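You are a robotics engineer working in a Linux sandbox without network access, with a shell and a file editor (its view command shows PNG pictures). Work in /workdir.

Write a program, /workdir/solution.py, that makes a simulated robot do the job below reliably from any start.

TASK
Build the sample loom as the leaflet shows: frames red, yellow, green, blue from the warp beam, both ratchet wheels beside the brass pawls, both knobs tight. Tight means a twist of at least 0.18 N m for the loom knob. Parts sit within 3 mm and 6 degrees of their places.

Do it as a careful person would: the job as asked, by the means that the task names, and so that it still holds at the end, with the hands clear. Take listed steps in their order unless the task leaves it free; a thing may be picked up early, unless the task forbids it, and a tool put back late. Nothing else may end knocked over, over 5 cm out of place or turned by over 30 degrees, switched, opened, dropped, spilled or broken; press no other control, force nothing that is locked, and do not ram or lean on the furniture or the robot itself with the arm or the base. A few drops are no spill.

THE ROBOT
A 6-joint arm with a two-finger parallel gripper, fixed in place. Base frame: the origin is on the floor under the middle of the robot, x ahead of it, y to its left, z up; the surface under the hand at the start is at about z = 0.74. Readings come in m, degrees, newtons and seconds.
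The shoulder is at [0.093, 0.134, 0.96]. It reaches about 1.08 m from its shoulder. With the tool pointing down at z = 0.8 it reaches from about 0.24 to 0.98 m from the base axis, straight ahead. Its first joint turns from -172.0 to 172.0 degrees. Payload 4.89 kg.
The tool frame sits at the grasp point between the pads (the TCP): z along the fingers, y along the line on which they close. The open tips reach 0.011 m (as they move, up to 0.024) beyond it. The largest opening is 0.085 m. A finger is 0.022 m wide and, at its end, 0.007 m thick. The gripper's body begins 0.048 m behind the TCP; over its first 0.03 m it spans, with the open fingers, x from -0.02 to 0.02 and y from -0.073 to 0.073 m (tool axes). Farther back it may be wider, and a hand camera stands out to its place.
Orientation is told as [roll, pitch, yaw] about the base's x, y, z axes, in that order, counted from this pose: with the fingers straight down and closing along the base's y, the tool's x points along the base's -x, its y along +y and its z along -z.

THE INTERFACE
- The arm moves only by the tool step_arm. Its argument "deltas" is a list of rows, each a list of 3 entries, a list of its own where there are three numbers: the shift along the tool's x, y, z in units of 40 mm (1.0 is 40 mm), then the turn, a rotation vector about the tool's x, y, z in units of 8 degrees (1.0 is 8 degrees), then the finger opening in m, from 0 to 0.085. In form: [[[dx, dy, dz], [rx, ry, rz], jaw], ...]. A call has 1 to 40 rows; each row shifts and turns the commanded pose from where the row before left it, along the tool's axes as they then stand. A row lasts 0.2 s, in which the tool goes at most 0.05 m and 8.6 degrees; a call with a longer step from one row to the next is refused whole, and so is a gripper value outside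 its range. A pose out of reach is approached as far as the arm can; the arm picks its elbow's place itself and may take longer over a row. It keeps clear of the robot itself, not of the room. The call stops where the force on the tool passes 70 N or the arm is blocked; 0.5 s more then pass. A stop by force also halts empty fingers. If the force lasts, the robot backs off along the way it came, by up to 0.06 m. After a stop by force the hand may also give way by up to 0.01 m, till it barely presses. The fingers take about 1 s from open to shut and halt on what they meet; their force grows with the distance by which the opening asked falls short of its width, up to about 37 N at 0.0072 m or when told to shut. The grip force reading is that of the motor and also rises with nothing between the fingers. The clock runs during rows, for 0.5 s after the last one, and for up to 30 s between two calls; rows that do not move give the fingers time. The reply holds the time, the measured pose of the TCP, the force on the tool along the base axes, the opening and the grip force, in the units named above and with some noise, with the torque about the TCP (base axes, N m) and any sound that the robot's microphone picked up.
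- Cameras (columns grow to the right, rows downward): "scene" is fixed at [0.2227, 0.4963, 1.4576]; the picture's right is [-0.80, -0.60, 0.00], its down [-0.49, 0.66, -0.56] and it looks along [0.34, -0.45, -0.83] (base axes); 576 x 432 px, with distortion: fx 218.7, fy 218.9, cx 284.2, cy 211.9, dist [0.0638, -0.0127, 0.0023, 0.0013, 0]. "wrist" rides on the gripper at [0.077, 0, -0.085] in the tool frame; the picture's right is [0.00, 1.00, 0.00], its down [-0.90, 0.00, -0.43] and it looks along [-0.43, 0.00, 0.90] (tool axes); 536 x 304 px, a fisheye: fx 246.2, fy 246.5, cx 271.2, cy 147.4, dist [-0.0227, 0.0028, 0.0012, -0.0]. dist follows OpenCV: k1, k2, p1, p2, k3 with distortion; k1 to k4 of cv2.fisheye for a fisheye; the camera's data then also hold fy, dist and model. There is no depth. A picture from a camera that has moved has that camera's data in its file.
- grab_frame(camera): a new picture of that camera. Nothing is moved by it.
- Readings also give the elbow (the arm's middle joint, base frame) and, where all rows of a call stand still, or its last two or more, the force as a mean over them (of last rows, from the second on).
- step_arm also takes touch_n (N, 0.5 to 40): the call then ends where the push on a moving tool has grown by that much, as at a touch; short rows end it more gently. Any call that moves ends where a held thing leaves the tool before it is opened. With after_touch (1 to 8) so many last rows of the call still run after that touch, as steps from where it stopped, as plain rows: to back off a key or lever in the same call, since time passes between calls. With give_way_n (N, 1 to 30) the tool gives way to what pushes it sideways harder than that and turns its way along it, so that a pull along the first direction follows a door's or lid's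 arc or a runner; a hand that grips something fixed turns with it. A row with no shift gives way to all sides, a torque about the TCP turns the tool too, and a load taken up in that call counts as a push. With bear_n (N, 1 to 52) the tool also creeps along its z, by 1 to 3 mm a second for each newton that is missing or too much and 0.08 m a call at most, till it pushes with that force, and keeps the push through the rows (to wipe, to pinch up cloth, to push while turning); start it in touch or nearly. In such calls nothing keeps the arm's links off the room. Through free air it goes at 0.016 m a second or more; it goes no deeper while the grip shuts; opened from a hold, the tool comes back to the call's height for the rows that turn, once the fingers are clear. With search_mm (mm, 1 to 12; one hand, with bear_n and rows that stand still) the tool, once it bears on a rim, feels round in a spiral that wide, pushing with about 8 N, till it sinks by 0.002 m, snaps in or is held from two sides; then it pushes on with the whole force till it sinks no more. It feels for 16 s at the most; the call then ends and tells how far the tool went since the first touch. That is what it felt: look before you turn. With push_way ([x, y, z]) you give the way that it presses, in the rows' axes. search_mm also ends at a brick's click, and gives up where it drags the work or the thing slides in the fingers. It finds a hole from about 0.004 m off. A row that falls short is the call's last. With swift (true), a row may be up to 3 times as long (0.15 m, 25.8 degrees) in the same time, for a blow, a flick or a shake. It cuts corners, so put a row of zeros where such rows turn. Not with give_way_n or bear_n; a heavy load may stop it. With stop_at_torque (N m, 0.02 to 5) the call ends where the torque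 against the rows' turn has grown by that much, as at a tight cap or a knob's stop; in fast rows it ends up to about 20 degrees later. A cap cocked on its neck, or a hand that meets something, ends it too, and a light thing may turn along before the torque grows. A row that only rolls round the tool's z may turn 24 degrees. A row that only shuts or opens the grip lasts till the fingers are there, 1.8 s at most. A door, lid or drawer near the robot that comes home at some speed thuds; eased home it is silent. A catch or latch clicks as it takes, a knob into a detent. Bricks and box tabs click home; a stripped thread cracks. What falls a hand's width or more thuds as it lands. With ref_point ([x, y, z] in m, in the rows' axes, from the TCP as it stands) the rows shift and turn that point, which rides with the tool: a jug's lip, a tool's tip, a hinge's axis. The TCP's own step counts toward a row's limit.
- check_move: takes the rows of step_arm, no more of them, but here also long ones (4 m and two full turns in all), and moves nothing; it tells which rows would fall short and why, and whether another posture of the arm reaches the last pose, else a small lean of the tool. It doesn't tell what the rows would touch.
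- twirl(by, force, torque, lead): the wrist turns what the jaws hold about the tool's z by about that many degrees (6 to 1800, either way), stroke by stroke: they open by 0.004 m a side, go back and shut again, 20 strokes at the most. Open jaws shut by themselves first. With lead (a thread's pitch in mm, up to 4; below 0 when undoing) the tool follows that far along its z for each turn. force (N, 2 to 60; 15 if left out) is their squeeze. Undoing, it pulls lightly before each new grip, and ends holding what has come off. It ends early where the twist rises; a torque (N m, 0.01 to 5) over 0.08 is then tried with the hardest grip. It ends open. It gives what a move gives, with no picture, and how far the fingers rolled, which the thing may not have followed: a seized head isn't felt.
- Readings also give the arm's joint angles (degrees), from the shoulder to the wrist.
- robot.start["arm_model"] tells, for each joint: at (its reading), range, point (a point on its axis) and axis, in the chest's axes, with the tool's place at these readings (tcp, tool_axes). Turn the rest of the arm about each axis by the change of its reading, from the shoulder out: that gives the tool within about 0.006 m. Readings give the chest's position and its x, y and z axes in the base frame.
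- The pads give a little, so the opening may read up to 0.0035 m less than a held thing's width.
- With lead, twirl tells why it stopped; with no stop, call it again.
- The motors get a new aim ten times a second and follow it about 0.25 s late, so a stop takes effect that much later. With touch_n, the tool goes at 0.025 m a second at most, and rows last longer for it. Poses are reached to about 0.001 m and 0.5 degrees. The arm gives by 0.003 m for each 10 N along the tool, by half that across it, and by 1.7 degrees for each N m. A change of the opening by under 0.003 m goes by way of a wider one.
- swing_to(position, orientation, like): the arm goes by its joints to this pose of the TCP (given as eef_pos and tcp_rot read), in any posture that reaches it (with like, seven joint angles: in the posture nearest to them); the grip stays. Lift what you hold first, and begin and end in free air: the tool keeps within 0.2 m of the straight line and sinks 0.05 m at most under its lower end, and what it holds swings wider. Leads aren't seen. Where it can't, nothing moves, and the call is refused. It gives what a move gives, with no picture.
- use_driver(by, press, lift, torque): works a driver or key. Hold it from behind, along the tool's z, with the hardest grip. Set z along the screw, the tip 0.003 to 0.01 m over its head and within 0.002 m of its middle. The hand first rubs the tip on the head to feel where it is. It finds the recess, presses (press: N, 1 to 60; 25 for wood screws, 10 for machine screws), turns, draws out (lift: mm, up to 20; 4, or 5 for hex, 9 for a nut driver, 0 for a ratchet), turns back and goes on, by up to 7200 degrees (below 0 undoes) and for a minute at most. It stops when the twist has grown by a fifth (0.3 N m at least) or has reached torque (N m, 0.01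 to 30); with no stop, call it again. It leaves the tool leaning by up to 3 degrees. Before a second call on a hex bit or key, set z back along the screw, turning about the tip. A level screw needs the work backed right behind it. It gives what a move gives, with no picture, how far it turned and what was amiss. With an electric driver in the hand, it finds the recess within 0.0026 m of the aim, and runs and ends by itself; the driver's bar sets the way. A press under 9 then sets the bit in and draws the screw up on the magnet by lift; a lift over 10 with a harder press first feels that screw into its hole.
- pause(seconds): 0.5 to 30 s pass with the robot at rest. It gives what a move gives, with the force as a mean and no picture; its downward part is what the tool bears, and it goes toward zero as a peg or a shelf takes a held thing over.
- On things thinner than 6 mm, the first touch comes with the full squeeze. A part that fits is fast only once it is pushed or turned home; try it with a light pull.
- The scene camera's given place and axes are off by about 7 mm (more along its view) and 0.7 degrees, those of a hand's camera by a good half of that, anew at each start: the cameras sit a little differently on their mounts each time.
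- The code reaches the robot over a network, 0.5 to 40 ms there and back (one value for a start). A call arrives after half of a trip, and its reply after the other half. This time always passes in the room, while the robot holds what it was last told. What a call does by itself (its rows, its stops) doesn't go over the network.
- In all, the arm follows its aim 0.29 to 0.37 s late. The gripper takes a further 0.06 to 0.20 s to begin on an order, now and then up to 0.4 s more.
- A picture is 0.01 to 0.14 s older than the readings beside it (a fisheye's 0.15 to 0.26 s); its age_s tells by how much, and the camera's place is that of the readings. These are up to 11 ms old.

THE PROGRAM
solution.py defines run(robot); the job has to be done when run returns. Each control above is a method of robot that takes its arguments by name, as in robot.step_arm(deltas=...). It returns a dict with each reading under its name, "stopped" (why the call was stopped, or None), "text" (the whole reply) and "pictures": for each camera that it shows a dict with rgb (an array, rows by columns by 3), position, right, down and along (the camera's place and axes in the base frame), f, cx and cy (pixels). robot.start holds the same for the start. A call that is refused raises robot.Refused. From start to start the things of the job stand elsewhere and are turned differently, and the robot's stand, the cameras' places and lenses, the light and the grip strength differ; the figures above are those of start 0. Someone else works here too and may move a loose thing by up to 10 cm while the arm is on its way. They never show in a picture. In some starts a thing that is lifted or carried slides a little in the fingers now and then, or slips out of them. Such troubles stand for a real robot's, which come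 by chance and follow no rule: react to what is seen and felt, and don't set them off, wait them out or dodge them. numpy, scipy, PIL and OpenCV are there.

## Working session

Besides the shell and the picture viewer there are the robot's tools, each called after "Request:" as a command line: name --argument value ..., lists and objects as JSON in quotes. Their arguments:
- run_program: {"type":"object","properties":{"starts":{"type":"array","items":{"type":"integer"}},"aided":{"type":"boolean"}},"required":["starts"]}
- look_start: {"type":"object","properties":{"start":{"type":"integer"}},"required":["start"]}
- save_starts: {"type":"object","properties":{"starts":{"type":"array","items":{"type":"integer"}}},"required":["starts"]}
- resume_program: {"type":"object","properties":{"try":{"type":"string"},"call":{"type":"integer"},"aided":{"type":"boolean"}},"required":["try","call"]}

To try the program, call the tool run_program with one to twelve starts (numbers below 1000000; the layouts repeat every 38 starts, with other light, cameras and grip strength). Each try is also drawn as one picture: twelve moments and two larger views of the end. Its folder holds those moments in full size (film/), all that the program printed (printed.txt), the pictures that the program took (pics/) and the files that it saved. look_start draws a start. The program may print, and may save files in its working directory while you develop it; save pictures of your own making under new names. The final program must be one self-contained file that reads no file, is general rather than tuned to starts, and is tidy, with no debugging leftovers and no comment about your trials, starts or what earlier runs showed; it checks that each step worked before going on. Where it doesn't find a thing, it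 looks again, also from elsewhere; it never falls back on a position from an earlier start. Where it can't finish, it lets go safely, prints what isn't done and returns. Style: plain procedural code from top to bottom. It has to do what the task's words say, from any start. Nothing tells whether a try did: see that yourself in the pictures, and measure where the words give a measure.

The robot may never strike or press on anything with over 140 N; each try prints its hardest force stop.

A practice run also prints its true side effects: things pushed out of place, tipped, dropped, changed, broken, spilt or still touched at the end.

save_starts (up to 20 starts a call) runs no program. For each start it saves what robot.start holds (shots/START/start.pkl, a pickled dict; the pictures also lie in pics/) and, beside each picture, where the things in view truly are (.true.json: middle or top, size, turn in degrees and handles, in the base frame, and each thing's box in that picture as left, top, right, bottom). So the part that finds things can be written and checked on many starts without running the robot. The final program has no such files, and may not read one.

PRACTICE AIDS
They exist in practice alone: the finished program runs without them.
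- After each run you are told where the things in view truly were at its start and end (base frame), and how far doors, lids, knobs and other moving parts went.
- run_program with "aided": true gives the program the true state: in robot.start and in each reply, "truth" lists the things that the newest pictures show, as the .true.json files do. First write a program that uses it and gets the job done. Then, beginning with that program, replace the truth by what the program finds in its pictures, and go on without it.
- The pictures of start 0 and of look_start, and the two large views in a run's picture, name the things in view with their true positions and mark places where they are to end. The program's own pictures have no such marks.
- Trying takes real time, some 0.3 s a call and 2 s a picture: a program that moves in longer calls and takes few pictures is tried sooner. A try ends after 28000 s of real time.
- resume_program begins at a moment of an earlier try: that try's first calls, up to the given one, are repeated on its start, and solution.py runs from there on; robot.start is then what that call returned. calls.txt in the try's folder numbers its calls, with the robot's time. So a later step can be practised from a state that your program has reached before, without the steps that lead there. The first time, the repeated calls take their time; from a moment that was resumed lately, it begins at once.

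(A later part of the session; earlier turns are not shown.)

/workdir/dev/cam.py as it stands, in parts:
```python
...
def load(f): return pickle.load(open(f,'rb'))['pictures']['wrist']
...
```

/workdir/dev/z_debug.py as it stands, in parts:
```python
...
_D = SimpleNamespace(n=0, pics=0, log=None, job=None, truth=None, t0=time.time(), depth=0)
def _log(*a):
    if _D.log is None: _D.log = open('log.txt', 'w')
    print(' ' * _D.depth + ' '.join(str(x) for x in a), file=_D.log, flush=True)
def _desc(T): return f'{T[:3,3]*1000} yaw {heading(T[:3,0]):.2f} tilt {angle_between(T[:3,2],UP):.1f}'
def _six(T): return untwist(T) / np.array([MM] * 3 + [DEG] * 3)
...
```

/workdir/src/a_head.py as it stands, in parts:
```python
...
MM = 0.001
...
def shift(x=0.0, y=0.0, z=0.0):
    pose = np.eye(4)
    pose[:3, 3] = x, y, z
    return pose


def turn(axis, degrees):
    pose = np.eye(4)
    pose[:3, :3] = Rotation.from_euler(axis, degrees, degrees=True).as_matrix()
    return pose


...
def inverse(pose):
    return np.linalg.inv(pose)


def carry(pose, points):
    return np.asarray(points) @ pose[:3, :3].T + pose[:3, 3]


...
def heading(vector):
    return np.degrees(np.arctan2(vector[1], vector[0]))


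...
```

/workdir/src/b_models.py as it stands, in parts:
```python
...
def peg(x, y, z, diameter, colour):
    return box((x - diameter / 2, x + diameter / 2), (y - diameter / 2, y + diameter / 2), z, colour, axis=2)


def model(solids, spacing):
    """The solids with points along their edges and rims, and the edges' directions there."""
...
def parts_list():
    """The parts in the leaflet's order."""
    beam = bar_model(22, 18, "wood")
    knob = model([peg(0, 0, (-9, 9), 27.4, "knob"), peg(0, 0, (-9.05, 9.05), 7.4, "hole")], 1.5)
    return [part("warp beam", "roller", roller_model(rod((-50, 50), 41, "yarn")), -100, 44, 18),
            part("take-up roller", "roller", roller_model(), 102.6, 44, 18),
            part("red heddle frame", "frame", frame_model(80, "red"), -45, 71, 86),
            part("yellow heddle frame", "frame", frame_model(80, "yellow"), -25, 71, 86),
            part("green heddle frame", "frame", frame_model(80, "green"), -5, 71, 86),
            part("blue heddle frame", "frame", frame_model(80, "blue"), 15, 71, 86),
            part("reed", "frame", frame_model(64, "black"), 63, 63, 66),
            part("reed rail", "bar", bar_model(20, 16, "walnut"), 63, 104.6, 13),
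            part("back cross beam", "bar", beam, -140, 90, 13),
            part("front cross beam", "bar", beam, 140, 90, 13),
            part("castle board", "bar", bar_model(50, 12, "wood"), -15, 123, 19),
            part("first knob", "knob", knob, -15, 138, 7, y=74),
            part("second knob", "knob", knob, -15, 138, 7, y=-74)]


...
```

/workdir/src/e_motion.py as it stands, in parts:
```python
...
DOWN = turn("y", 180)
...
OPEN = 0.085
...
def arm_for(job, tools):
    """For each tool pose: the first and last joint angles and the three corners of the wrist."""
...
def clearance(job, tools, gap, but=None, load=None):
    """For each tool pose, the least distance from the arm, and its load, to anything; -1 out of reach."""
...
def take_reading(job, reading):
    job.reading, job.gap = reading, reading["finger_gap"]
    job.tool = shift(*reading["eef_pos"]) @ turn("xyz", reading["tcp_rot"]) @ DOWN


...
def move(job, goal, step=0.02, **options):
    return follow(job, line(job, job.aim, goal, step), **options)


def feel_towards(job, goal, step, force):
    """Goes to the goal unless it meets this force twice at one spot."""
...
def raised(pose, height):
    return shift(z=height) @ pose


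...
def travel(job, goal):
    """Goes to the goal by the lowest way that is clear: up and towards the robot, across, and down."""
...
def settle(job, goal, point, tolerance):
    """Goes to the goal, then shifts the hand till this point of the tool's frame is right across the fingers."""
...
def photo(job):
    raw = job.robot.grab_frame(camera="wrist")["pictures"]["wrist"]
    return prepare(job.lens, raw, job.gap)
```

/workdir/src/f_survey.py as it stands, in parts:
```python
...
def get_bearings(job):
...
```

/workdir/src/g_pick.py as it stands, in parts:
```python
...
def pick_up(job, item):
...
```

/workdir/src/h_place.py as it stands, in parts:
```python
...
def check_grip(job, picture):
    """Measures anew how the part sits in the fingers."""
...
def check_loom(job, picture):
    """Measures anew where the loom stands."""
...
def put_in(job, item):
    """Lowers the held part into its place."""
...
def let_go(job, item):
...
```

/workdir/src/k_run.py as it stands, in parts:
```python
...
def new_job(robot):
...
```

```bash
cd /workdir; cat src/f_survey.py src/g_pick.py src/h_place.py src/k_run.py
```

```text
# ---------------------------------------------------------------- looking round

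GOOD_FIT = 0.42
MOUNT_SIGMA = (5, 5, 8, 0.6, 0.6, 0.6)


def looking_down(place, yaw, tilt):
    return shift(*place) @ turn("z", yaw) @ turn("y", tilt) @ DOWN


def look_for_loom(job):
    """Finds the loom from high up, from further places if need be."""
    x, y = job.tool[:2, 3]
    pictures = []
    for aside in (0, 20, -20, 40):
        place = carry(turn("z", aside), (x, y, 1.12))
        if not move(job, looking_down(place, heading(place), 10), 0.04):
            break
        pictures.append(photo(job))
        pose, quality = find_loom(pictures[-1:], place, 1.5)
        if quality > 0.4:
            return shift(pose[0, 3], pose[1, 3], TABLE_Z) @ turn("z", heading(pose[:3, 0]))
    raise Setback("the loom is not to be seen")


def calibrate(job):
    """Looks at the loom from four sides, which gives its exact pose and the camera's exact mount."""
    middle = job.loom[:3, 3] * [1, 1, 0] + UP * 0.98
    bearing = heading(middle) - 14
    first = (heading(job.loom[:3, 0]) - bearing + 160) % 90 - 160 + bearing
    pictures = []
    for yaw, tilt in zip(first + 90 * np.arange(4), (0, 14, 0, 14)):
        move(job, looking_down(middle + carry(turn("z", yaw), (0.02, 0, 0)), yaw, tilt), 0.04)
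        pictures.append(photo(job))
    results = []
    for depth in (0, -0.007, 0.007):
        job.lens.correction = shift(z=depth)
        pose, quality = fit(pictures, LOOM, job.loom, FLAT, (18, 12, 12, 8, 5, 3, 2), mount_sigma=MOUNT_SIGMA)
        results.append((quality, pose, job.lens.correction))
    quality, job.loom, job.lens.correction = max(results, key=lambda result: result[0])
    return pictures if quality > 0.35 else None


def survey(job):
    """Pictures of the whole bench."""
    pictures = []
    for distance, aside in ((0.70, 22), (0.48, 30), (0.48, 0), (0.48, -22), (0.48, -44), (0.70, -32), (0.70, -12)):
        yaw = heading(job.loom[:3, 3]) + aside
        goal = looking_down(carry(turn("z", yaw), (distance, 0, 1.08)), yaw, 5)
        if job.bench is None:
            move(job, goal, 0.04)
        elif clearance(job, [goal], OPEN)[0] > 0.02:
            travel(job, goal)
        else:
            continue
        pictures.append(photo(job))
    return pictures


def overlaps(item, pose, other):
    """Whether the part at this pose would be the other part over again."""
    x, y, z = np.abs(carry(inverse(other.pose), pose[:3, 3]))
    parallel = item.kind == "knob" or abs(pose[:3, 0] @ other.pose[:3, 0]) > 0.95
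    return parallel and x < other.length / 2 and y < other.width / 2 + 0.003 and z < other.top + 0.004


def sort_out(job, pictures, items):
    """Finds these parts in the survey's pictures; where two claim one spot, the better fit has it."""
    blockers = [(LOOM_BULK, job.loom)] + [(LEAFLET, job.leaflet)] * (job.leaflet is not None)
    found, claims = {}, []
    for item in items:
        item.pose = None
        if id(item.shape) not in found:
            found[id(item.shape)] = find_part(pictures, item, carry(job.bench, (0, 0.3, 0)), 1.5, blockers)
        item.guesses = [pose for pose, quality in found[id(item.shape)] if quality > 0.1]
        claims += [(quality, item, pose) for pose, quality in found[id(item.shape)] if quality > 0.25]
    for _, item, pose in sorted(claims, key=lambda claim: -claim[0]):
        if item.pose is None and not any(overlaps(item, pose, other) for other in items if other.pose is not None):
            item.pose = pose


def get_bearings(job):
    for _ in range(3):
        job.lens.correction = np.eye(4)
        job.loom = look_for_loom(job)
        close = calibrate(job)
        if close:
            break
    else:
        raise Setback("the loom does not show clearly")
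    job.lens.margin = 7
    pictures = survey(job)
    job.loom, _ = fit(close + pictures, LOOM, job.loom, FLAT, (3, 2, 2), mount_sigma=MOUNT_SIGMA)
    job.bench = find_bench(pictures, job.loom[:3, 3])
    job.leaflet = find_leaflet(pictures, job.bench, [(LOOM_BULK, job.loom)])
    sort_out(job, pictures, job.parts)


# ---------------------------------------------------------------- picking up

def upright(item, pose):
    """A roller's pose with its z as near to the vertical as its axle allows."""
    if item.kind != "roller":
        return pose
    return pose @ turn("x", heading([pose[2, 2], -pose[2, 1]]))


def tool_at_place(job, item, grip):
    """The tool poses that would put the part, so held, into its place."""
    place = job.loom @ item.place
    if item.kind == "roller":
        level = grip @ turn("x", heading([-grip[2, 2], grip[2, 1]]))
        return [place @ turn("x", roll) @ inverse(level) for roll in (0, 10, -10)]
    return [place @ turn("z", flip) @ inverse(grip) for flip in (0, 180)]


def grasp_options(item):
    """Ways to hold the part, as (cost, offset along it, flip, pitch, roll, opening), the best first."""
    offsets = {"roller": (10, 0, 20, -15, 36, -36), "frame": (0, 10, -10, 25, -25), "bar": (8, 0, 20, -15, 36, -36, 55, -55),
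               "knob": (0,)}[item.kind]
    flips = range(0, 360, 20) if item.kind == "knob" else (0, 180)
    rolls = (0, 10, -10, 20, -20, 28, -28, 36, -36) if item.kind == "roller" else (0,)
    return sorted((abs(offset - offsets[0]) * 0.5 + abs(pitch) + 0.7 * abs(roll) + (20 - air), offset * MM, flip, pitch, roll,
                   item.width + air * MM)
                  for offset in offsets for flip in flips for roll in rolls for air in (20, 12, 7)
                  for pitch in (0, 8, -8, 16, -16, 24, -24, 32, -32, 40, -40))


def plan_grasp(job, item, like=None):
    """The tool pose and the opening with which to take the part."""
    pose = upright(item, item.pose)
    depth = {"roller": -0.01, "frame": item.top - 0.017}.get(item.kind, 0.0025 - item.top)
    best = np.inf, None, None
    for cost, offset, flip, pitch, roll, opening in grasp_options(item):
        if cost >= best[0]:
            break
        lean = turn("x", roll) @ turn("y", pitch)
        sink = 0.011 * abs(np.sin(pitch * DEG))
        if item.kind == "roller":
            touch = turn("z", flip) @ shift(x=-offset) @ lean @ shift(z=depth * (1 - abs(roll) / 60) + sink / 2)
        else:
            touch = turn("z", flip) @ shift(-offset, 0, depth + sink) @ lean
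        tool = pose @ touch @ DOWN @ shift(z=-tip_reach(item.width))
        _, last, _ = arm_for(job, np.array([tool, job.tool if like is None else like]))
        cost += abs(last[0] - last[1]) / (60 if like is None else 10)
        if cost >= best[0]:
            continue
        way = [tool @ shift(z=-back) for back in (0, 0.01, 0.02, 0.04, 0.07)] + [raised(tool, 0.03)]
        room = min(clearance(job, way, opening, but=item).min(), clearance(job, [tool], item.width, but=item)[0])
        if room < 0.5 * MM:
            continue
        beside = [tool @ shift(x, y, -0.004) for x, y in ((0.004, 0), (-0.004, 0), (0, 0.004), (0, -0.004))]
        cost += max(0, 2 * MM - clearance(job, beside, opening, but=item).min()) / MM * 4
        places = tool_at_place(job, item, inverse(tool) @ pose)
        if cost < best[0] and max(clearance(job, [place, raised(place, item.drop + 0.03)], item.width, but=item).min()
                                  for place in places) > 0:
            best = cost, tool, opening
    if best[1] is None:
        raise Setback("there is no room to take it")
    return best[1:]


def look_closely(job, item, grasp):
    """Two pictures of the part: one from aside, one from over the grasp."""
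    pictures = []
    for views in ([shift(-0.02, side * aside, -back) for back in (0.13, 0.09, 0.17) for aside in (0.07, 0.04)
                   for side in (1, -1)], [shift(z=-back) for back in (0.07, 0.09, 0.05, 0.12)]):
        tools = [grasp @ view for view in views]
        room = np.minimum(clearance(job, tools, OPEN), 0.02)
        if room.max() > 0.003:
            travel(job, tools[room.argmax()])
            pictures.append(photo(job))
    return pictures


def locate(job, item):
    """Finds the part's exact pose, wherever it has got to, and returns a grasp for it."""
    if job.jaw < OPEN:
        set_jaw(job, OPEN)
    for _ in range(6):
        if item.pose is None and not item.guesses:
            sort_out(job, survey(job), [other for other in job.parts if not other.done])
            if item.pose is None and not item.guesses:
                break
        if item.pose is None:
            item.pose = item.guesses.pop(0)
        guess = item.pose
        grasp, _ = plan_grasp(job, item)
        pictures = look_closely(job, item, grasp)
        blockers = [(LOOM, job.loom)]
        starts = [guess, guess @ turn("z", 180)] if item.kind == "roller" else [guess]
        pose, quality = max((judge(pictures, item, start, (16, 10, 6, 3, 2), blockers) for start in starts),
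                            key=lambda result: result[1])
        if min(quality, judge(pictures[-1:], item, pose, (2,), blockers)[1]) > GOOD_FIT:
            item.pose = pose
            return plan_grasp(job, item, grasp)
        nearby = find_part(pictures[-1:], item, guess[:3, 3], 0.45, blockers)
        item.pose = nearby[0][0] if nearby and nearby[0][1] > 0.35 else None
        item.guesses = [other for other in item.guesses if np.linalg.norm(other[:3, 3] - guess[:3, 3]) > 0.02]
    raise Setback("it is not to be found")


def pick_up(job, item):
    grasp, opening = locate(job, item)
    way = grasp[:3, 2]
    job.jaw = opening
    if np.linalg.norm(np.cross(job.tool[:3, 3] - grasp[:3, 3], way)) > 0.02 or angle_between(job.tool[:3, 0], grasp[:3, 0]) > 10:
        travel(job, grasp @ shift(z=-0.06))
    settle(job, grasp @ shift(z=-0.032), (0, 0, 0.02), 1.2 * MM)
    if not feel_towards(job, grasp, 0.003, 3.5):
        short = (grasp[:3, 3] - job.tool[:3, 3]) @ way
        if short > 0.005:
            for side in (1, -1):
                tip = job.tool @ shift(0, side * (opening / 2 + 0.0035), tip_reach(opening)) @ DOWN
                job.bumps.append((BUMP, tip))
            move(job, job.tool @ shift(z=-0.05))
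            raise Setback("a finger met something")
        move(job, job.tool @ shift(z=-0.002))
    set_jaw(job, 0)
    if abs(job.gap + 0.0015 - item.width) > 0.0035:
        set_jaw(job, opening)
        move(job, job.tool @ shift(z=-0.05))
        raise Setback("the fingers did not shut on it")
    job.held, job.grip = item, square_in_hand(item, inverse(job.tool) @ item.pose)
    move(job, raised(job.aim, 0.03), 0.006)


def square_in_hand(item, grip):
    """The pads centre the part between them and turn its sides flat against them."""
    along = unit(grip[:3, 0] * [1, 0, 1])
    up = np.cross(along, [0, 1, 0])
    up *= np.sign(-up[2] if item.kind == "roller" else up @ grip[:3, 2])
    square = shift(grip[0, 3], 0, grip[2, 3])
    square[:3, :3] = np.stack([along, np.cross(up, along), up], axis=1)
    return square


# ---------------------------------------------------------------- putting in

NUDGES = np.array([(0, 0), (0, 0), (0, 0.8), (0, -0.8), (0.8, 0), (-0.8, 0), (0, 1.6), (0, -1.6)])


def check_grip(job, picture):
    """Measures anew how the part sits in the fingers."""
    item = job.held
    start = picture.tool @ job.grip
    pose, quality = fit([picture], item.shape, start, (4, 0.5, 3, 0.3, 3, 0.5), (12, 8, 5, 3, 2))
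    if quality > 0.3:
        job.grip = inverse(picture.tool) @ pose
    return quality


def check_loom(job, picture):
    """Measures anew where the loom stands."""
    blockers = [(item.shape, job.loom @ item.place) for item in job.parts if item.done]
    if job.held:
        blockers.append((job.held.shape, picture.tool @ job.grip))
    pose, quality = fit([picture], LOOM, job.loom, (3, 3, 0.2, 0.03, 0.03, 1), (6, 3, 2), blockers)
    if quality > 0.4:
        job.loom = pose
    return quality


def put_in(job, item):
    """Lowers the held part into its place."""
    options = tool_at_place(job, item, job.grip)
    room = [clearance(job, [tool, raised(tool, item.drop + 0.03)], item.width).min() for tool in options]
    _, last, _ = arm_for(job, np.array(options + [job.tool]))
    choice = int(np.argmax(np.minimum(room, 0.002) - np.abs(last[:-1] - last[-1]) * 1e-6 * (item.kind != "roller")))
    travel(job, raised(options[choice], item.drop + 0.03))
    for nudge in NUDGES:
        move(job, raised(tool_at_place(job, item, job.grip)[choice], item.drop + 0.012), 0.01)
        picture = photo(job)
        check_grip(job, picture)
        check_loom(job, picture)
        goal = shift(*job.loom[:3, :2] @ nudge * MM) @ tool_at_place(job, item, job.grip)[choice]
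        settle(job, raised(goal, item.drop + 0.003), carry(job.grip, (0, 0, -item.top)), 0.5 * MM)
        goal = shift(*(job.aim[:3, 3] - goal[:3, 3]) * [1, 1, 0]) @ goal
        if feel_towards(job, raised(goal, item.drop - 0.005), 0.0012, 3.5):
            if item.drop < 0.02 or feel_towards(job, raised(goal, 0.006), 0.004, 9):
                feel_towards(job, raised(goal, -0.003), 0.0012, 5)
        if job.tool[2, 3] - goal[2, 3] < 0.0025:
            return
    raise Setback("it does not go in")


def let_go(job, item):
    set_jaw(job, item.width + (0.0045 if item.kind == "frame" else 0.01))
    job.held = None
    item.pose = job.tool @ job.grip
    back = job.aim @ shift(z=-0.025)
    follow(job, line(job, job.aim, back, 0.006) + line(job, back, raised(back, 0.04), 0.02))


# ---------------------------------------------------------------- the job

def new_job(robot):
    start, raw = robot.start, robot.start["pictures"]["wrist"]
    job = SimpleNamespace(robot=robot, jaw=OPEN, held=None, grip=None, loom=None, bench=None, leaflet=None, bumps=[],
                          parts=parts_list(), shoulder=np.add(start["chest position"], start["arm_model"]["point"][0]))
    take_reading(job, start)
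    job.aim = job.tool
    job.lens = SimpleNamespace(focal=np.array([raw["f"], raw["fy"]]), centre=np.array([raw["cx"], raw["cy"]]),
                               dist=np.array(raw["dist"]), mount=inverse(job.tool) @ camera_pose(raw),
                               correction=np.eye(4), margin=19, greys=[])
    return job


def run(robot):
    job = new_job(robot)
    get_bearings(job)
    for item in job.parts[:11]:
        for attempt in range(3):
            try:
                pick_up(job, item)
                put_in(job, item)
                let_go(job, item)
                item.done = True
                break
            except Setback as setback:
                print(f"{item.name}: {setback}")
                if job.held:
                    return
        else:
            return
```

```bash
cd /workdir; cat dev/tools.py dev/z_debug.py build.sh dev/x2.py; ls dev runs shots | head -120
```

```text
import pickle,glob,json,time,sys
from PIL import Image
exec(''.join(open(f).read() for f in sorted(glob.glob('/workdir/src/*.py'))))
np.set_printoptions(precision=2,suppress=True,linewidth=160)
def mk_lens(h=None):
    mount=shift(0.0771,0,-0.0843); mount[:3,:3]=Rotation.from_matrix(np.array([[0,1,0],[-0.9028,0,-0.4301],[-0.4301,0,0.9028]]).T).as_matrix()
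    return SimpleNamespace(focal=np.array([246.2,246.5]),centre=np.array([271.2,147.4]),dist=np.array([-0.0227,0.0028,0.0012,0]),mount=mount,correction=np.eye(4) if h is None else twist(h),margin=19 if h is None else 7,greys=[])
def ld(lens,f):
    d=pickle.load(open(f,'rb')); p=prepare(lens,d['pictures']['wrist'],d['finger_gap']); p.truth=d.get('truth'); return p
def draw(pic,items,z=3,crop=None,reach=3,gamma=0.7,mask=False):
    im=(255*(np.clip(pic.rgb,0,255)/255)**gamma).astype(np.uint8)
    if mask: im[cv2.morphologyEx(pic.free,cv2.MORPH_GRADIENT,np.ones((2,2)))>0]=(255,0,255)
    im=cv2.resize(im,None,fx=z,fy=z,interpolation=cv2.INTER_CUBIC); allp=[]
    for shape,pose in items:
        e=visible_edges(pic,shape,pose)
        if not len(e.points): continue
        m=match_edges(pic,e,pose,reach); px=project(pic,carry(pose,e.points)); allp.append(px)
        for q,o,s in zip(px,m.offset,m.score):
            c=(0,255,0) if abs(o)<0.9 and s>0.15 else (255,0,0) if s>0.15 else (0,120,255)
            cv2.circle(im,tuple(((q+.5)*z-.5).round().astype(int).tolist()),1,c,-1)
    if crop and allp:
        a=np.vstack(allp);c=((a.min(0)+a.max(0))/2*z).astype(int);w,h=crop
        x=int(np.clip(c[0]-w//2,0,im.shape[1]-w));y=int(np.clip(c[1]-h//2,0,im.shape[0]-h));im=im[y:y+h,x:x+w]
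    elif crop: im=im[:crop[1],:crop[0]]
    return np.ascontiguousarray(im)
def grid(ims,n,f='/tmp/a.png'):
    ims=list(ims)+[ims[0]*0]*(-len(ims)%n)
    Image.fromarray(np.vstack([np.hstack(ims[i:i+n]) for i in range(0,len(ims),n)])).save(f)
def label(im,t):
    cv2.putText(im,str(t),(4,16),0,0.5,(255,255,0),1); return im
def desc(T): return f'{T[:3,3]*1000} yaw {heading(T[:3,0]):.2f} tilt {angle_between(T[:3,2],np.array([0,0,1.])):.1f}'
six=lambda T: untwist(T)/np.array([MM]*3+[DEG]*3)
def st(run,n):
    """picture and job state saved by the debug wrapper"""
    d=pickle.load(open(f'/workdir/runs/{run}/p{n:04d}.pkl','rb'))
    job=SimpleNamespace(**{k:d[k] for k in 'loom bench leaflet lens grip tool gap jaw shoulder'.split()},parts=parts_list(),bumps=[],held=None); job.aim=job.tool
    for p in job.parts:
        p.pose,p.done=d['parts'][p.name]
        if p.name==d['held']: job.held=p
    pic=prepare(job.lens,d['raw'],d['gap']); pic.truth=d['truth']; job.by={p.name:p for p in job.parts}
    return pic,job
def photos(run): return sorted(int(f[-8:-4]) for f in glob.glob(f'/workdir/runs/{run}/p0*.pkl'))


# ---- development wrappers (never part of the final file)
import pickle, time, copy, functools, traceback
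np.set_printoptions(precision=2, suppress=True, linewidth=200)
_D = SimpleNamespace(n=0, pics=0, log=None, job=None, truth=None, t0=time.time(), depth=0)
def _log(*a):
    if _D.log is None: _D.log = open('log.txt', 'w')
    print(' ' * _D.depth + ' '.join(str(x) for x in a), file=_D.log, flush=True)
def _desc(T): return f'{T[:3,3]*1000} yaw {heading(T[:3,0]):.2f} tilt {angle_between(T[:3,2],UP):.1f}'
def _six(T): return untwist(T) / np.array([MM] * 3 + [DEG] * 3)
class _Robot:
    def __init__(s, r): s.r = r; s.start = r.start; s.Refused = r.Refused
    def __getattr__(s, name):
        f = getattr(s.r, name)
        def g(**k):
            q = f(**k); _D.n += 1
            if 'truth' in q: _D.truth = q['truth']
            if name == 'grab_frame': _D.raw = q['pictures']
            elif 'eef_pos' in q:
                o = {a: b for a, b in k.items() if a != 'deltas'}
                _log(f"#{_D.n} {name} rows {len(k.get('deltas', []))} {o} t {q.get('time')} p {np.array(q['eef_pos'])*1000} r {q['tcp_rot']} F {q['contact_force']} T {q['wrist_torque']} gap {q['finger_gap']*1000:.1f} {q['grasp_force']}", q['stopped'] or '',
                     *[l for l in q['text'].split('\n') if 'sound' in l.lower() or 'heard' in l.lower() or name not in ('step_arm', 'pause') and ':' not in l[:22]])
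            return q
        return g
def _state(job):
    return dict(loom=job.loom, bench=job.bench, leaflet=job.leaflet, lens=copy.deepcopy(job.lens), held=job.held and job.held.name, grip=job.grip, tool=job.tool, gap=job.gap, jaw=job.jaw,
                parts={p.name: (p.pose, p.done) for p in job.parts}, call=_D.n, shoulder=job.shoulder)
def _wrap(name, after=None, quiet=False):
    f = globals()[name]
    def g(*a, **k):
        it = [x.name for x in a if hasattr(x, 'kind')]
        if not quiet: _log('>', name, *it); _D.depth += 1
        t = time.process_time()
        try: r = f(*a, **k)
        except Setback as e:
            _log('!! Setback', name, e); raise
        finally:
            if not quiet: _D.depth -= 1
        if after: after(r, *a, **k)
        if time.process_time() - t > 3 and not quiet: _log('<', name, f'cpu {time.process_time()-t:.0f}s')
        return r
    globals()[name] = g
def _photo(r, job):
    _D.pics += 1; r.n = _D.n
    pickle.dump(dict(_state(job), raw=_D.raw['wrist'], truth=_D.truth), open(f'p{_D.n:04d}.pkl', 'wb'))
    _log(f'#{_D.n} photo')
def _tr(name, pose):
    name = 'cross beam' if 'cross' in name else 'loom knob' if 'knob' in name else name
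    ts = [t for t in _D.truth or [] if t['name'] == name]
    if not ts: return ''
    t = min(ts, key=lambda t: np.linalg.norm(pose[:3, 3] - t['centre']))
    return f"truth d {(pose[:3,3]-t['centre'])*1000} dyaw {wrap(heading(pose[:3,0])-t['yaw']-(0 if name=='loom frame' else 90)):.1f} tilt {t['tilt']}"
def _judge(r, pictures, item, pose, reaches, *a):
    if reaches[0] != 8: _log('judge', len(pictures), f'q {r[1]:.2f}', _desc(r[0]), _tr(item.name, r[0]))
_wrap('photo', _photo, True)
_wrap('judge', _judge, True)
_wrap('calibrate', lambda r, job: _log('calib', _six(job.lens.correction), _desc(job.loom), _tr('loom frame', job.loom @ shift(z=.068))))
_wrap('sort_out', lambda r, job, p, items: [_log(i.name, None if i.pose is None else _desc(i.pose)) for i in items])
_wrap('plan_grasp', lambda r, job, item, *a: _log('grasp', _six(inverse(upright(item, item.pose)) @ r[0] @ DOWN), f'open {r[1]*1000:.0f}'))
_wrap('check_grip', lambda r, job, p, *a: _log(f'grip q {np.round(r, 2)}', _six(job.grip @ DOWN), _tr(job.held.name, p.tool @ job.grip)), True)
_wrap('check_loom', lambda r, job, p, *a: _log(f'loom q {np.round(r, 2)}', _desc(job.loom), _tr('loom frame', job.loom @ shift(z=.068))), True)
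_wrap('settle', lambda r, job, goal, pt, *a: _log('settled', _six(inverse(goal @ shift(*pt)) @ job.tool @ shift(*pt))), True)
for _n in WRAPPED:
    if _n in globals(): _wrap(_n)
_run, _new_job = run, new_job
def new_job(robot):
    _D.job = _new_job(robot); return _D.job
def run(robot):
    try: (globals().get('dev_run') or _run)(_Robot(robot))
    except Exception:
        _log(traceback.format_exc()); print(traceback.format_exc()[-600:])
    _log(f'real {time.time()-_D.t0:.0f}s cpu {time.process_time():.0f}s calls {_D.n} pics {_D.pics}')
    if _D.job: pickle.dump(_state(_D.job), open('end.pkl', 'wb'))
#!/bin/bash
# build.sh [final | extra.py]
cd /workdir
cat src/*.py > solution.py
if [ "$1" != final ]; then
  echo "WRAPPED='pick_up locate put_in let_go travel survey get_bearings tighten set_down seated look_for_loom drag_clear lay_flat stand_up screw_on final_check'.split()" >> solution.py
  cat dev/z_debug.py >> solution.py
  [ -n "$1" ] && cat "$1" >> solution.py
fi
python3 -c "import ast;ast.parse(open('solution.py').read())" && wc -l solution.py
def resumed(robot, f):
    job=new_job(robot) if 'pictures' in robot.start and 'wrist' in robot.start['pictures'] and 'arm_model' in robot.start else None
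    d=pickle.load(open(f,'rb'))
    if job is None:
        job=SimpleNamespace(robot=robot,jaw=OPEN,held=None,grip=None,bumps=[],parts=parts_list()); _D.job=job
        take_reading(job,robot.pause(seconds=0.5)); job.aim=job.tool
    for k in 'loom bench leaflet lens grip jaw shoulder'.split(): setattr(job,k,d[k])
    for p in job.parts:
        p.pose,p.done=d['parts'][p.name]
        if p.name==d['held']: job.held=p
    return job
def dev_run(robot):
    job=resumed(robot,'/workdir/runs/010_start7/end.pkl'); item=job.parts[11]
    pick_up(job,item)
    goal=tool_at_place(job,item,job.grip)[0]
    travel(job,raised(goal,0.03)); p=photo(job); check_grip(job,p); check_loom(job,p)
    goal=tool_at_place(job,item,job.grip)[0]; _log('goal',_desc(goal))
    settle(job,raised(goal,0.011),carry(job.grip,(0,0,-0.009)),0.5*MM); photo(job)
    feel_towards(job,raised(goal,-0.003),0.0012,3.5); photo(job)
    for k in range(5):
        r=robot.twirl(by=360,force=15,torque=0.25,lead=1.0); take_reading(job,r); _log(r['text'][:700]); photo(job)
dev:
P.json
ba.py
cam.py
col.py
ex1.py
ex2.py
ex3.py
ex4.py
h17.npy
lib0.py
loomfit.py
loomopt.py
meas.py
resume.py
show.sh
t_cal.py
t_cal2.py
t_cal3.py
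t_find.py
t_grip.py
tools.py
x1.py
x2.py
z_debug.py

runs:
002_start1
003_start17
004_start17
005_start17
006_start7
007_start0
007_start10
007_start11
007_start12
007_start13
007_start14
007_start16
007_start19
007_start4
007_start5
008_start1
008_start7
009_start1
010_start1
010_start3
010_start7
010_start8
011_start7

shots:
0
1
10
11
12
13
14
15
16
17
18
19
2
3
4
5
6
7
8
9
```

View /tmp/a.png

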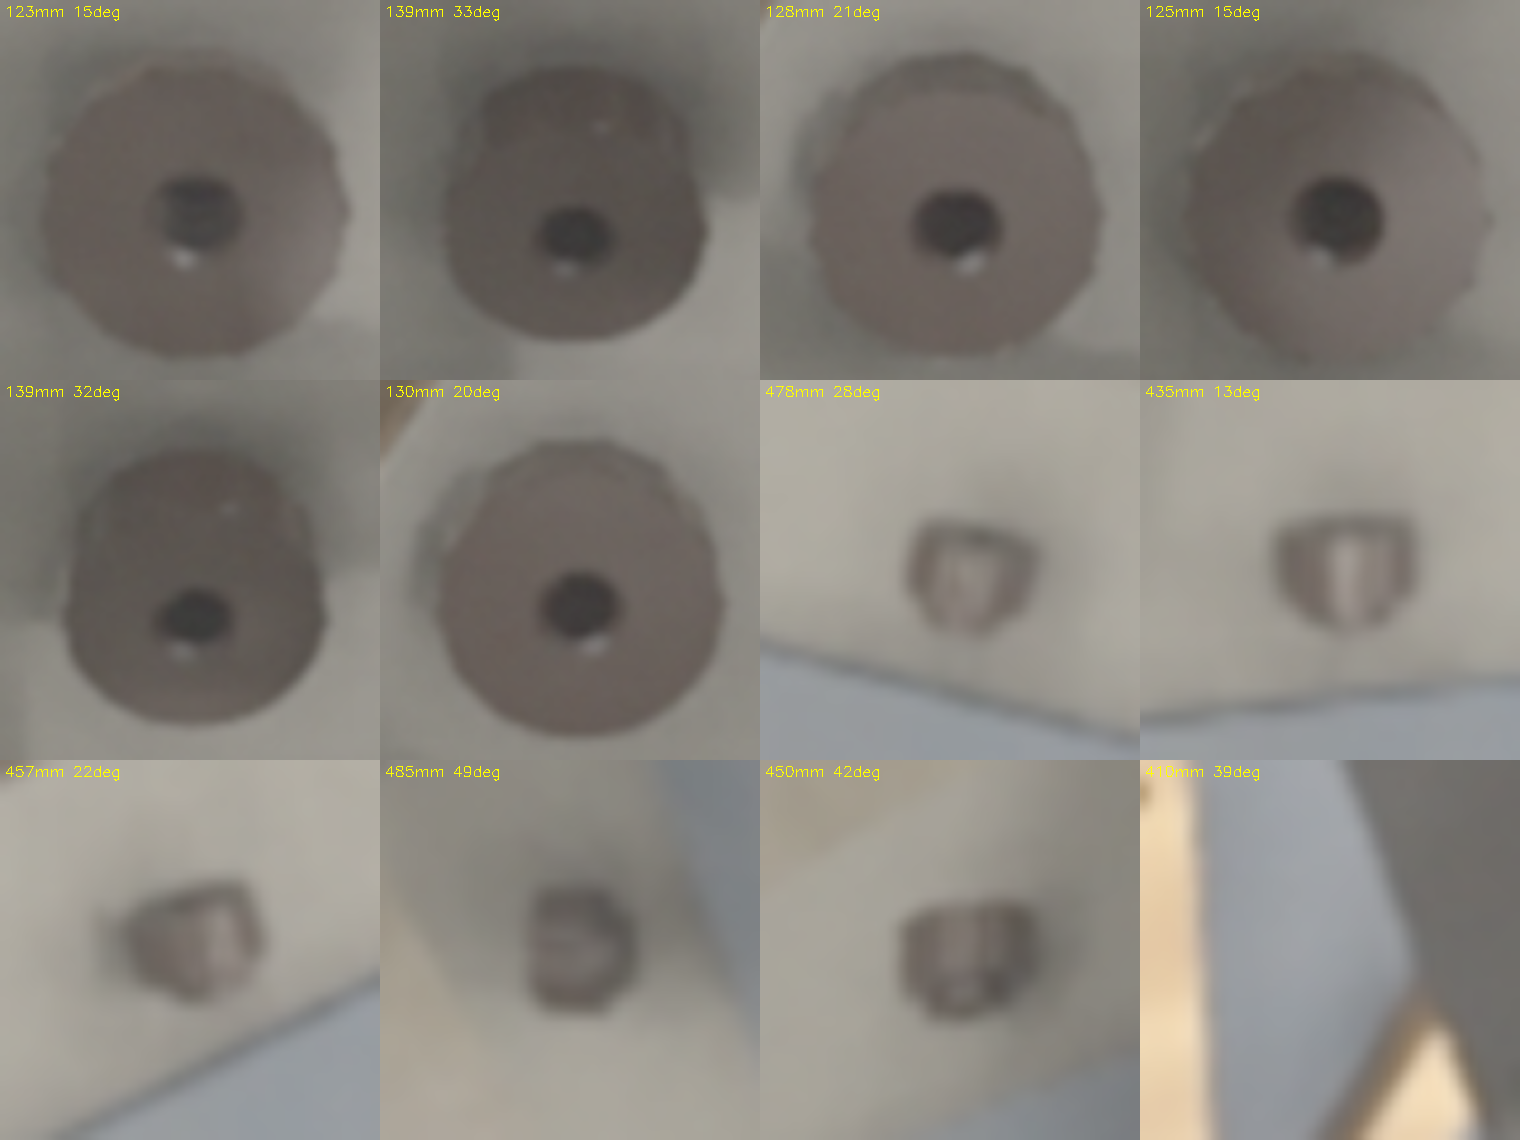

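```bash
cd /workdir; python3 - <<'E'
import json,glob
for s in range(20):
    fs=sorted(glob.glob(f'shots/{s}/pics/*.true.json'))
    seen=set()
    for f in fs:
        d=json.load(open(f))
        ts=d if isinstance(d,list) else d.get('things',d.get('truth'))
        for t in ts:
            if 'knob' in t['name']:
                k=tuple(t['centre'])
                if k in seen: continue
                seen.add(k); print(s,{a:b for a,b in t.items() if a not in('name','box','pixel_box')})
E
```

```text
0 {'centre': [0.185, -0.326, 0.749], 'size': [0.028, 0.028, 0.018], 'yaw': 16.0, 'tilt': 0, 'foot_top_z': [0.74, 0.758]}
0 {'centre': [0.072, -0.455, 0.749], 'size': [0.028, 0.028, 0.018], 'yaw': -55.0, 'tilt': 0, 'foot_top_z': [0.74, 0.758]}
1 {'centre': [0.301, -0.525, 0.758], 'size': [0.028, 0.028, 0.018], 'yaw': -99.0, 'tilt': 0, 'foot_top_z': [0.749, 0.767]}
1 {'centre': [0.156, -0.652, 0.758], 'size': [0.028, 0.028, 0.018], 'yaw': -20.0, 'tilt': 0, 'foot_top_z': [0.749, 0.767]}
2 {'centre': [0.426, -0.41, 0.749], 'size': [0.028, 0.028, 0.018], 'yaw': 111.0, 'tilt': 0, 'foot_top_z': [0.74, 0.758]}
2 {'centre': [0.228, -0.484, 0.758], 'size': [0.028, 0.028, 0.018], 'yaw': -55.0, 'tilt': 0, 'foot_top_z': [0.749, 0.767]}
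3 {'centre': [0.267, -0.4, 0.758], 'size': [0.028, 0.028, 0.018], 'yaw': 121.0, 'tilt': 0, 'foot_top_z': [0.749, 0.767]}
3 {'centre': [0.117, -0.535, 0.749], 'size': [0.028, 0.028, 0.018], 'yaw': 55.0, 'tilt': 0, 'foot_top_z': [0.74, 0.758]}
4 {'centre': [0.261, -0.432, 0.754], 'size': [0.028, 0.028, 0.018], 'yaw': 36.0, 'tilt': 90, 'foot_top_z': [0.734, 0.773]}
4 {'centre': [0.208, -0.608, 0.758], 'size': [0.028, 0.028, 0.018], 'yaw': -162.0, 'tilt': 0, 'foot_top_z': [0.749, 0.767]}
5 {'centre': [0.272, -0.513, 0.758], 'size': [0.028, 0.028, 0.018], 'yaw': -143.0, 'tilt': 0, 'foot_top_z': [0.749, 0.767]}
5 {'centre': [0.085, -0.602, 0.752], 'size': [0.028, 0.028, 0.018], 'yaw': 160.0, 'tilt': 43, 'foot_top_z': [0.734, 0.771]}
6 {'centre': [0.222, -0.454, 0.758], 'size': [0.028, 0.028, 0.018], 'yaw': -23.0, 'tilt': 0, 'foot_top_z': [0.749, 0.767]}
6 {'centre': [0.084, -0.538, 0.758], 'size': [0.028, 0.028, 0.018], 'yaw': 32.0, 'tilt': 0, 'foot_top_z': [0.749, 0.767]}
7 {'centre': [0.201, -0.535, 0.749], 'size': [0.028, 0.028, 0.018], 'yaw': -171.0, 'tilt': 0, 'foot_top_z': [0.74, 0.758]}
7 {'centre': [0.111, -0.621, 0.749], 'size': [0.028, 0.028, 0.018], 'yaw': 160.0, 'tilt': 0, 'foot_top_z': [0.74, 0.758]}
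8 {'centre': [0.231, -0.523, 0.749], 'size': [0.028, 0.028, 0.018], 'yaw': -127.0, 'tilt': 0, 'foot_top_z': [0.74, 0.758]}
8 {'centre': [0.202, -0.599, 0.758], 'size': [0.028, 0.028, 0.018], 'yaw': -99.0, 'tilt': 0, 'foot_top_z': [0.749, 0.767]}
9 {'centre': [0.219, -0.427, 0.758], 'size': [0.028, 0.028, 0.018], 'yaw': 109.0, 'tilt': 0, 'foot_top_z': [0.749, 0.767]}
9 {'centre': [0.12, -0.534, 0.758], 'size': [0.028, 0.028, 0.018], 'yaw': 135.0, 'tilt': 0, 'foot_top_z': [0.749, 0.767]}
10 {'centre': [0.227, -0.524, 0.749], 'size': [0.028, 0.028, 0.018], 'yaw': 84.0, 'tilt': 0, 'foot_top_z': [0.74, 0.758]}
10 {'centre': [0.202, -0.662, 0.758], 'size': [0.028, 0.028, 0.018], 'yaw': -90.0, 'tilt': 0, 'foot_top_z': [0.749, 0.767]}
11 {'centre': [0.187, -0.578, 0.758], 'size': [0.028, 0.028, 0.018], 'yaw': -31.0, 'tilt': 0, 'foot_top_z': [0.749, 0.767]}
11 {'centre': [0.186, -0.697, 0.758], 'size': [0.028, 0.028, 0.018], 'yaw': -38.0, 'tilt': 0, 'foot_top_z': [0.749, 0.767]}
12 {'centre': [0.252, -0.527, 0.758], 'size': [0.028, 0.028, 0.018], 'yaw': -173.0, 'tilt': 0, 'foot_top_z': [0.749, 0.767]}
12 {'centre': [0.161, -0.51, 0.753], 'size': [0.028, 0.028, 0.018], 'yaw': -78.0, 'tilt': 45, 'foot_top_z': [0.733, 0.772]}
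13 {'centre': [0.244, -0.323, 0.751], 'size': [0.028, 0.028, 0.018], 'yaw': 56.0, 'tilt': 13, 'foot_top_z': [0.738, 0.763]}
13 {'centre': [0.262, -0.261, 0.749], 'size': [0.028, 0.028, 0.018], 'yaw': 171.0, 'tilt': 0, 'foot_top_z': [0.74, 0.758]}
14 {'centre': [0.281, -0.497, 0.758], 'size': [0.028, 0.028, 0.018], 'yaw': -52.0, 'tilt': 0, 'foot_top_z': [0.749, 0.767]}
14 {'centre': [0.092, -0.507, 0.749], 'size': [0.028, 0.028, 0.018], 'yaw': -5.0, 'tilt': 0, 'foot_top_z': [0.74, 0.758]}
15 {'centre': [0.199, -0.469, 0.758], 'size': [0.028, 0.028, 0.018], 'yaw': -102.0, 'tilt': 0, 'foot_top_z': [0.749, 0.767]}
15 {'centre': [0.046, -0.679, 0.749], 'size': [0.028, 0.028, 0.018], 'yaw': -25.0, 'tilt': 0, 'foot_top_z': [0.74, 0.758]}
16 {'centre': [0.104, -0.722, 0.758], 'size': [0.028, 0.028, 0.018], 'yaw': -94.0, 'tilt': 0, 'foot_top_z': [0.749, 0.767]}
16 {'centre': [0.056, -0.77, 0.758], 'size': [0.028, 0.028, 0.018], 'yaw': -72.0, 'tilt': 0, 'foot_top_z': [0.749, 0.767]}
17 {'centre': [0.312, -0.244, 0.749], 'size': [0.028, 0.028, 0.018], 'yaw': -112.0, 'tilt': 0, 'foot_top_z': [0.74, 0.758]}
17 {'centre': [0.202, -0.435, 0.758], 'size': [0.028, 0.028, 0.018], 'yaw': 3.0, 'tilt': 0, 'foot_top_z': [0.749, 0.767]}
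18 {'centre': [0.215, -0.567, 0.758], 'size': [0.028, 0.028, 0.018], 'yaw': -19.0, 'tilt': 0, 'foot_top_z': [0.749, 0.767]}
18 {'centre': [0.097, -0.722, 0.749], 'size': [0.028, 0.028, 0.018], 'yaw': 80.0, 'tilt': 0, 'foot_top_z': [0.74, 0.758]}
19 {'centre': [0.086, -0.524, 0.749], 'size': [0.028, 0.028, 0.018], 'yaw': 117.0, 'tilt': 0, 'foot_top_z': [0.74, 0.758]}
19 {'centre': [0.1, -0.705, 0.758], 'size': [0.028, 0.028, 0.018], 'yaw': 129.0, 'tilt': 0, 'foot_top_z': [0.749, 0.767]}
```

View /workdir/runs/010_start7/film.png

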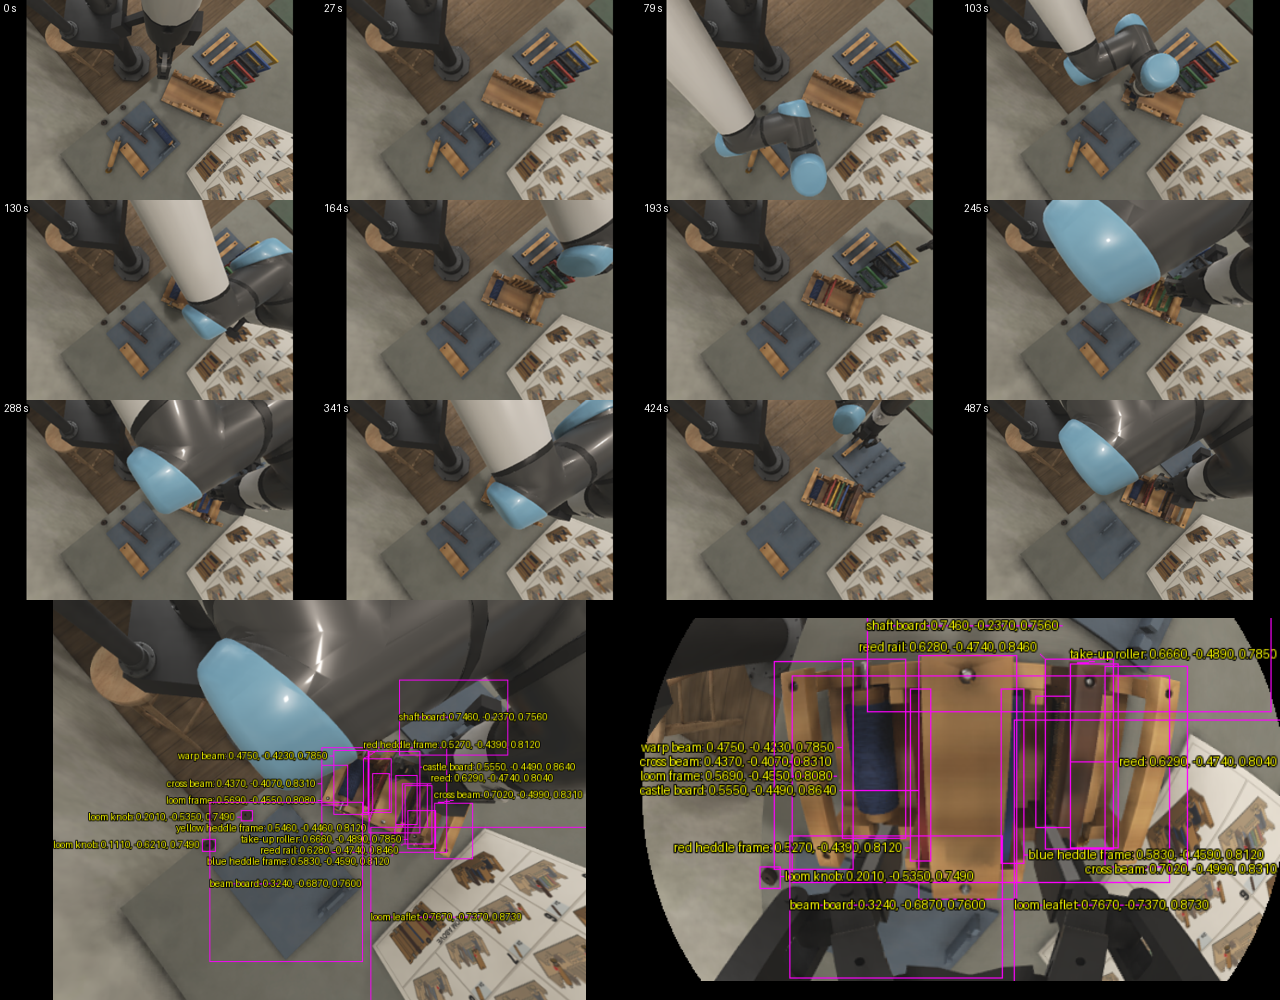

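```bash
cd /workdir; python3 - <<'E'
import re
s=open('src/b_models.py').read()
s=s.replace('''knob = model([peg(0, 0, (-9, 9), 27.4, "knob"), peg(0, 0, (-9.05, 9.05), 7.4, "hole")], 1.5)''','''knob = model([peg(0, 0, (-3, 9), 27.4, "knob"), peg(0, 0, (-9, -3), 16, "knob"),
                  peg(0, 0, (-9.05, 9.05), 7.4, "hole")], 1.5)''')
open('src/b_models.py','w').write(s)
s=open('src/g_pick.py').read()
s=s.replace('''{"roller": -0.01, "frame": item.top - 0.017}''','''{"roller": -0.01, "frame": item.top - 0.017, "knob": -0.004}''')
open('src/g_pick.py','w').write(s)
E
cat > dev/x3.py <<'E'
def _k():
    return [(t['centre'],t['yaw'],t['tilt']) for t in _D.truth if 'knob' in t['name']]
def dev_run(robot):
    job=new_job(robot)
    import json
    odd=[t for t in robot.start['truth'] if 'knob' in t['name'] and t['tilt']>5]
    get_bearings(job)
    if odd:
        c=np.array(odd[0]['centre'])
        for yaw in (0,-60,-120,60):
            for tilt,back in ((0,0.04),(20,0.06)):
                g=shift(*c)@turn('z',heading(c)+yaw)@turn('y',tilt)@DOWN@shift(z=-back)
                if clearance(job,[g],OPEN)[0]>0.005:
                    travel(job,g); photo(job)
        return
    item=job.parts[10]
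    pick_up(job,item); put_in(job,item); let_go(job,item); item.done=True
    for item,lead in zip(job.parts[11:],(1.0,1.5)):
        pick_up(job,item)
        _log('grip',_six(job.grip@DOWN))
        job.grip=job.grip@turn('z',0)
        goal=min([job.loom@item.place@turn('z',a)@inverse(job.grip) for a in range(0,360,15)],key=lambda t:abs(arm_for(job,np.array([t]))[1][0]))
        travel(job,raised(goal,0.03)); p=photo(job); check_loom(job,p)
        g0=job.grip; check_grip(job,p); job.grip=g0
        _log('goal',_desc(goal))
        settle(job,raised(goal,0.011),carry(job.grip,(0,0,-0.009)),0.5*MM); photo(job); _log(_k())
        goal = shift(*(job.aim[:3, 3] - goal[:3, 3]) * [1, 1, 0]) @ goal
        feel_towards(job,raised(goal,-0.003),0.0012,4); photo(job); _log(_k())
        job.held=None
        for k in range(10):
            r=robot.twirl(by=360,force=15,torque=0.25,lead=lead); take_reading(job,r); job.aim=job.tool
            _log([l for l in r['text'].split('\n') if not l.startswith(('eef','tcp','contact','wrist','finger','grasp','joint','elbow','chest','truth'))][:8]); photo(job); _log(_k())
            if r['stopped'] and 'twist' in r['stopped']: break
        job.jaw=0.045
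        move(job,raised(job.aim,0.04)); photo(job); _log(_k()); item.done=True
E
./build.sh dev/x3.py
```

```text
1218 solution.py
```

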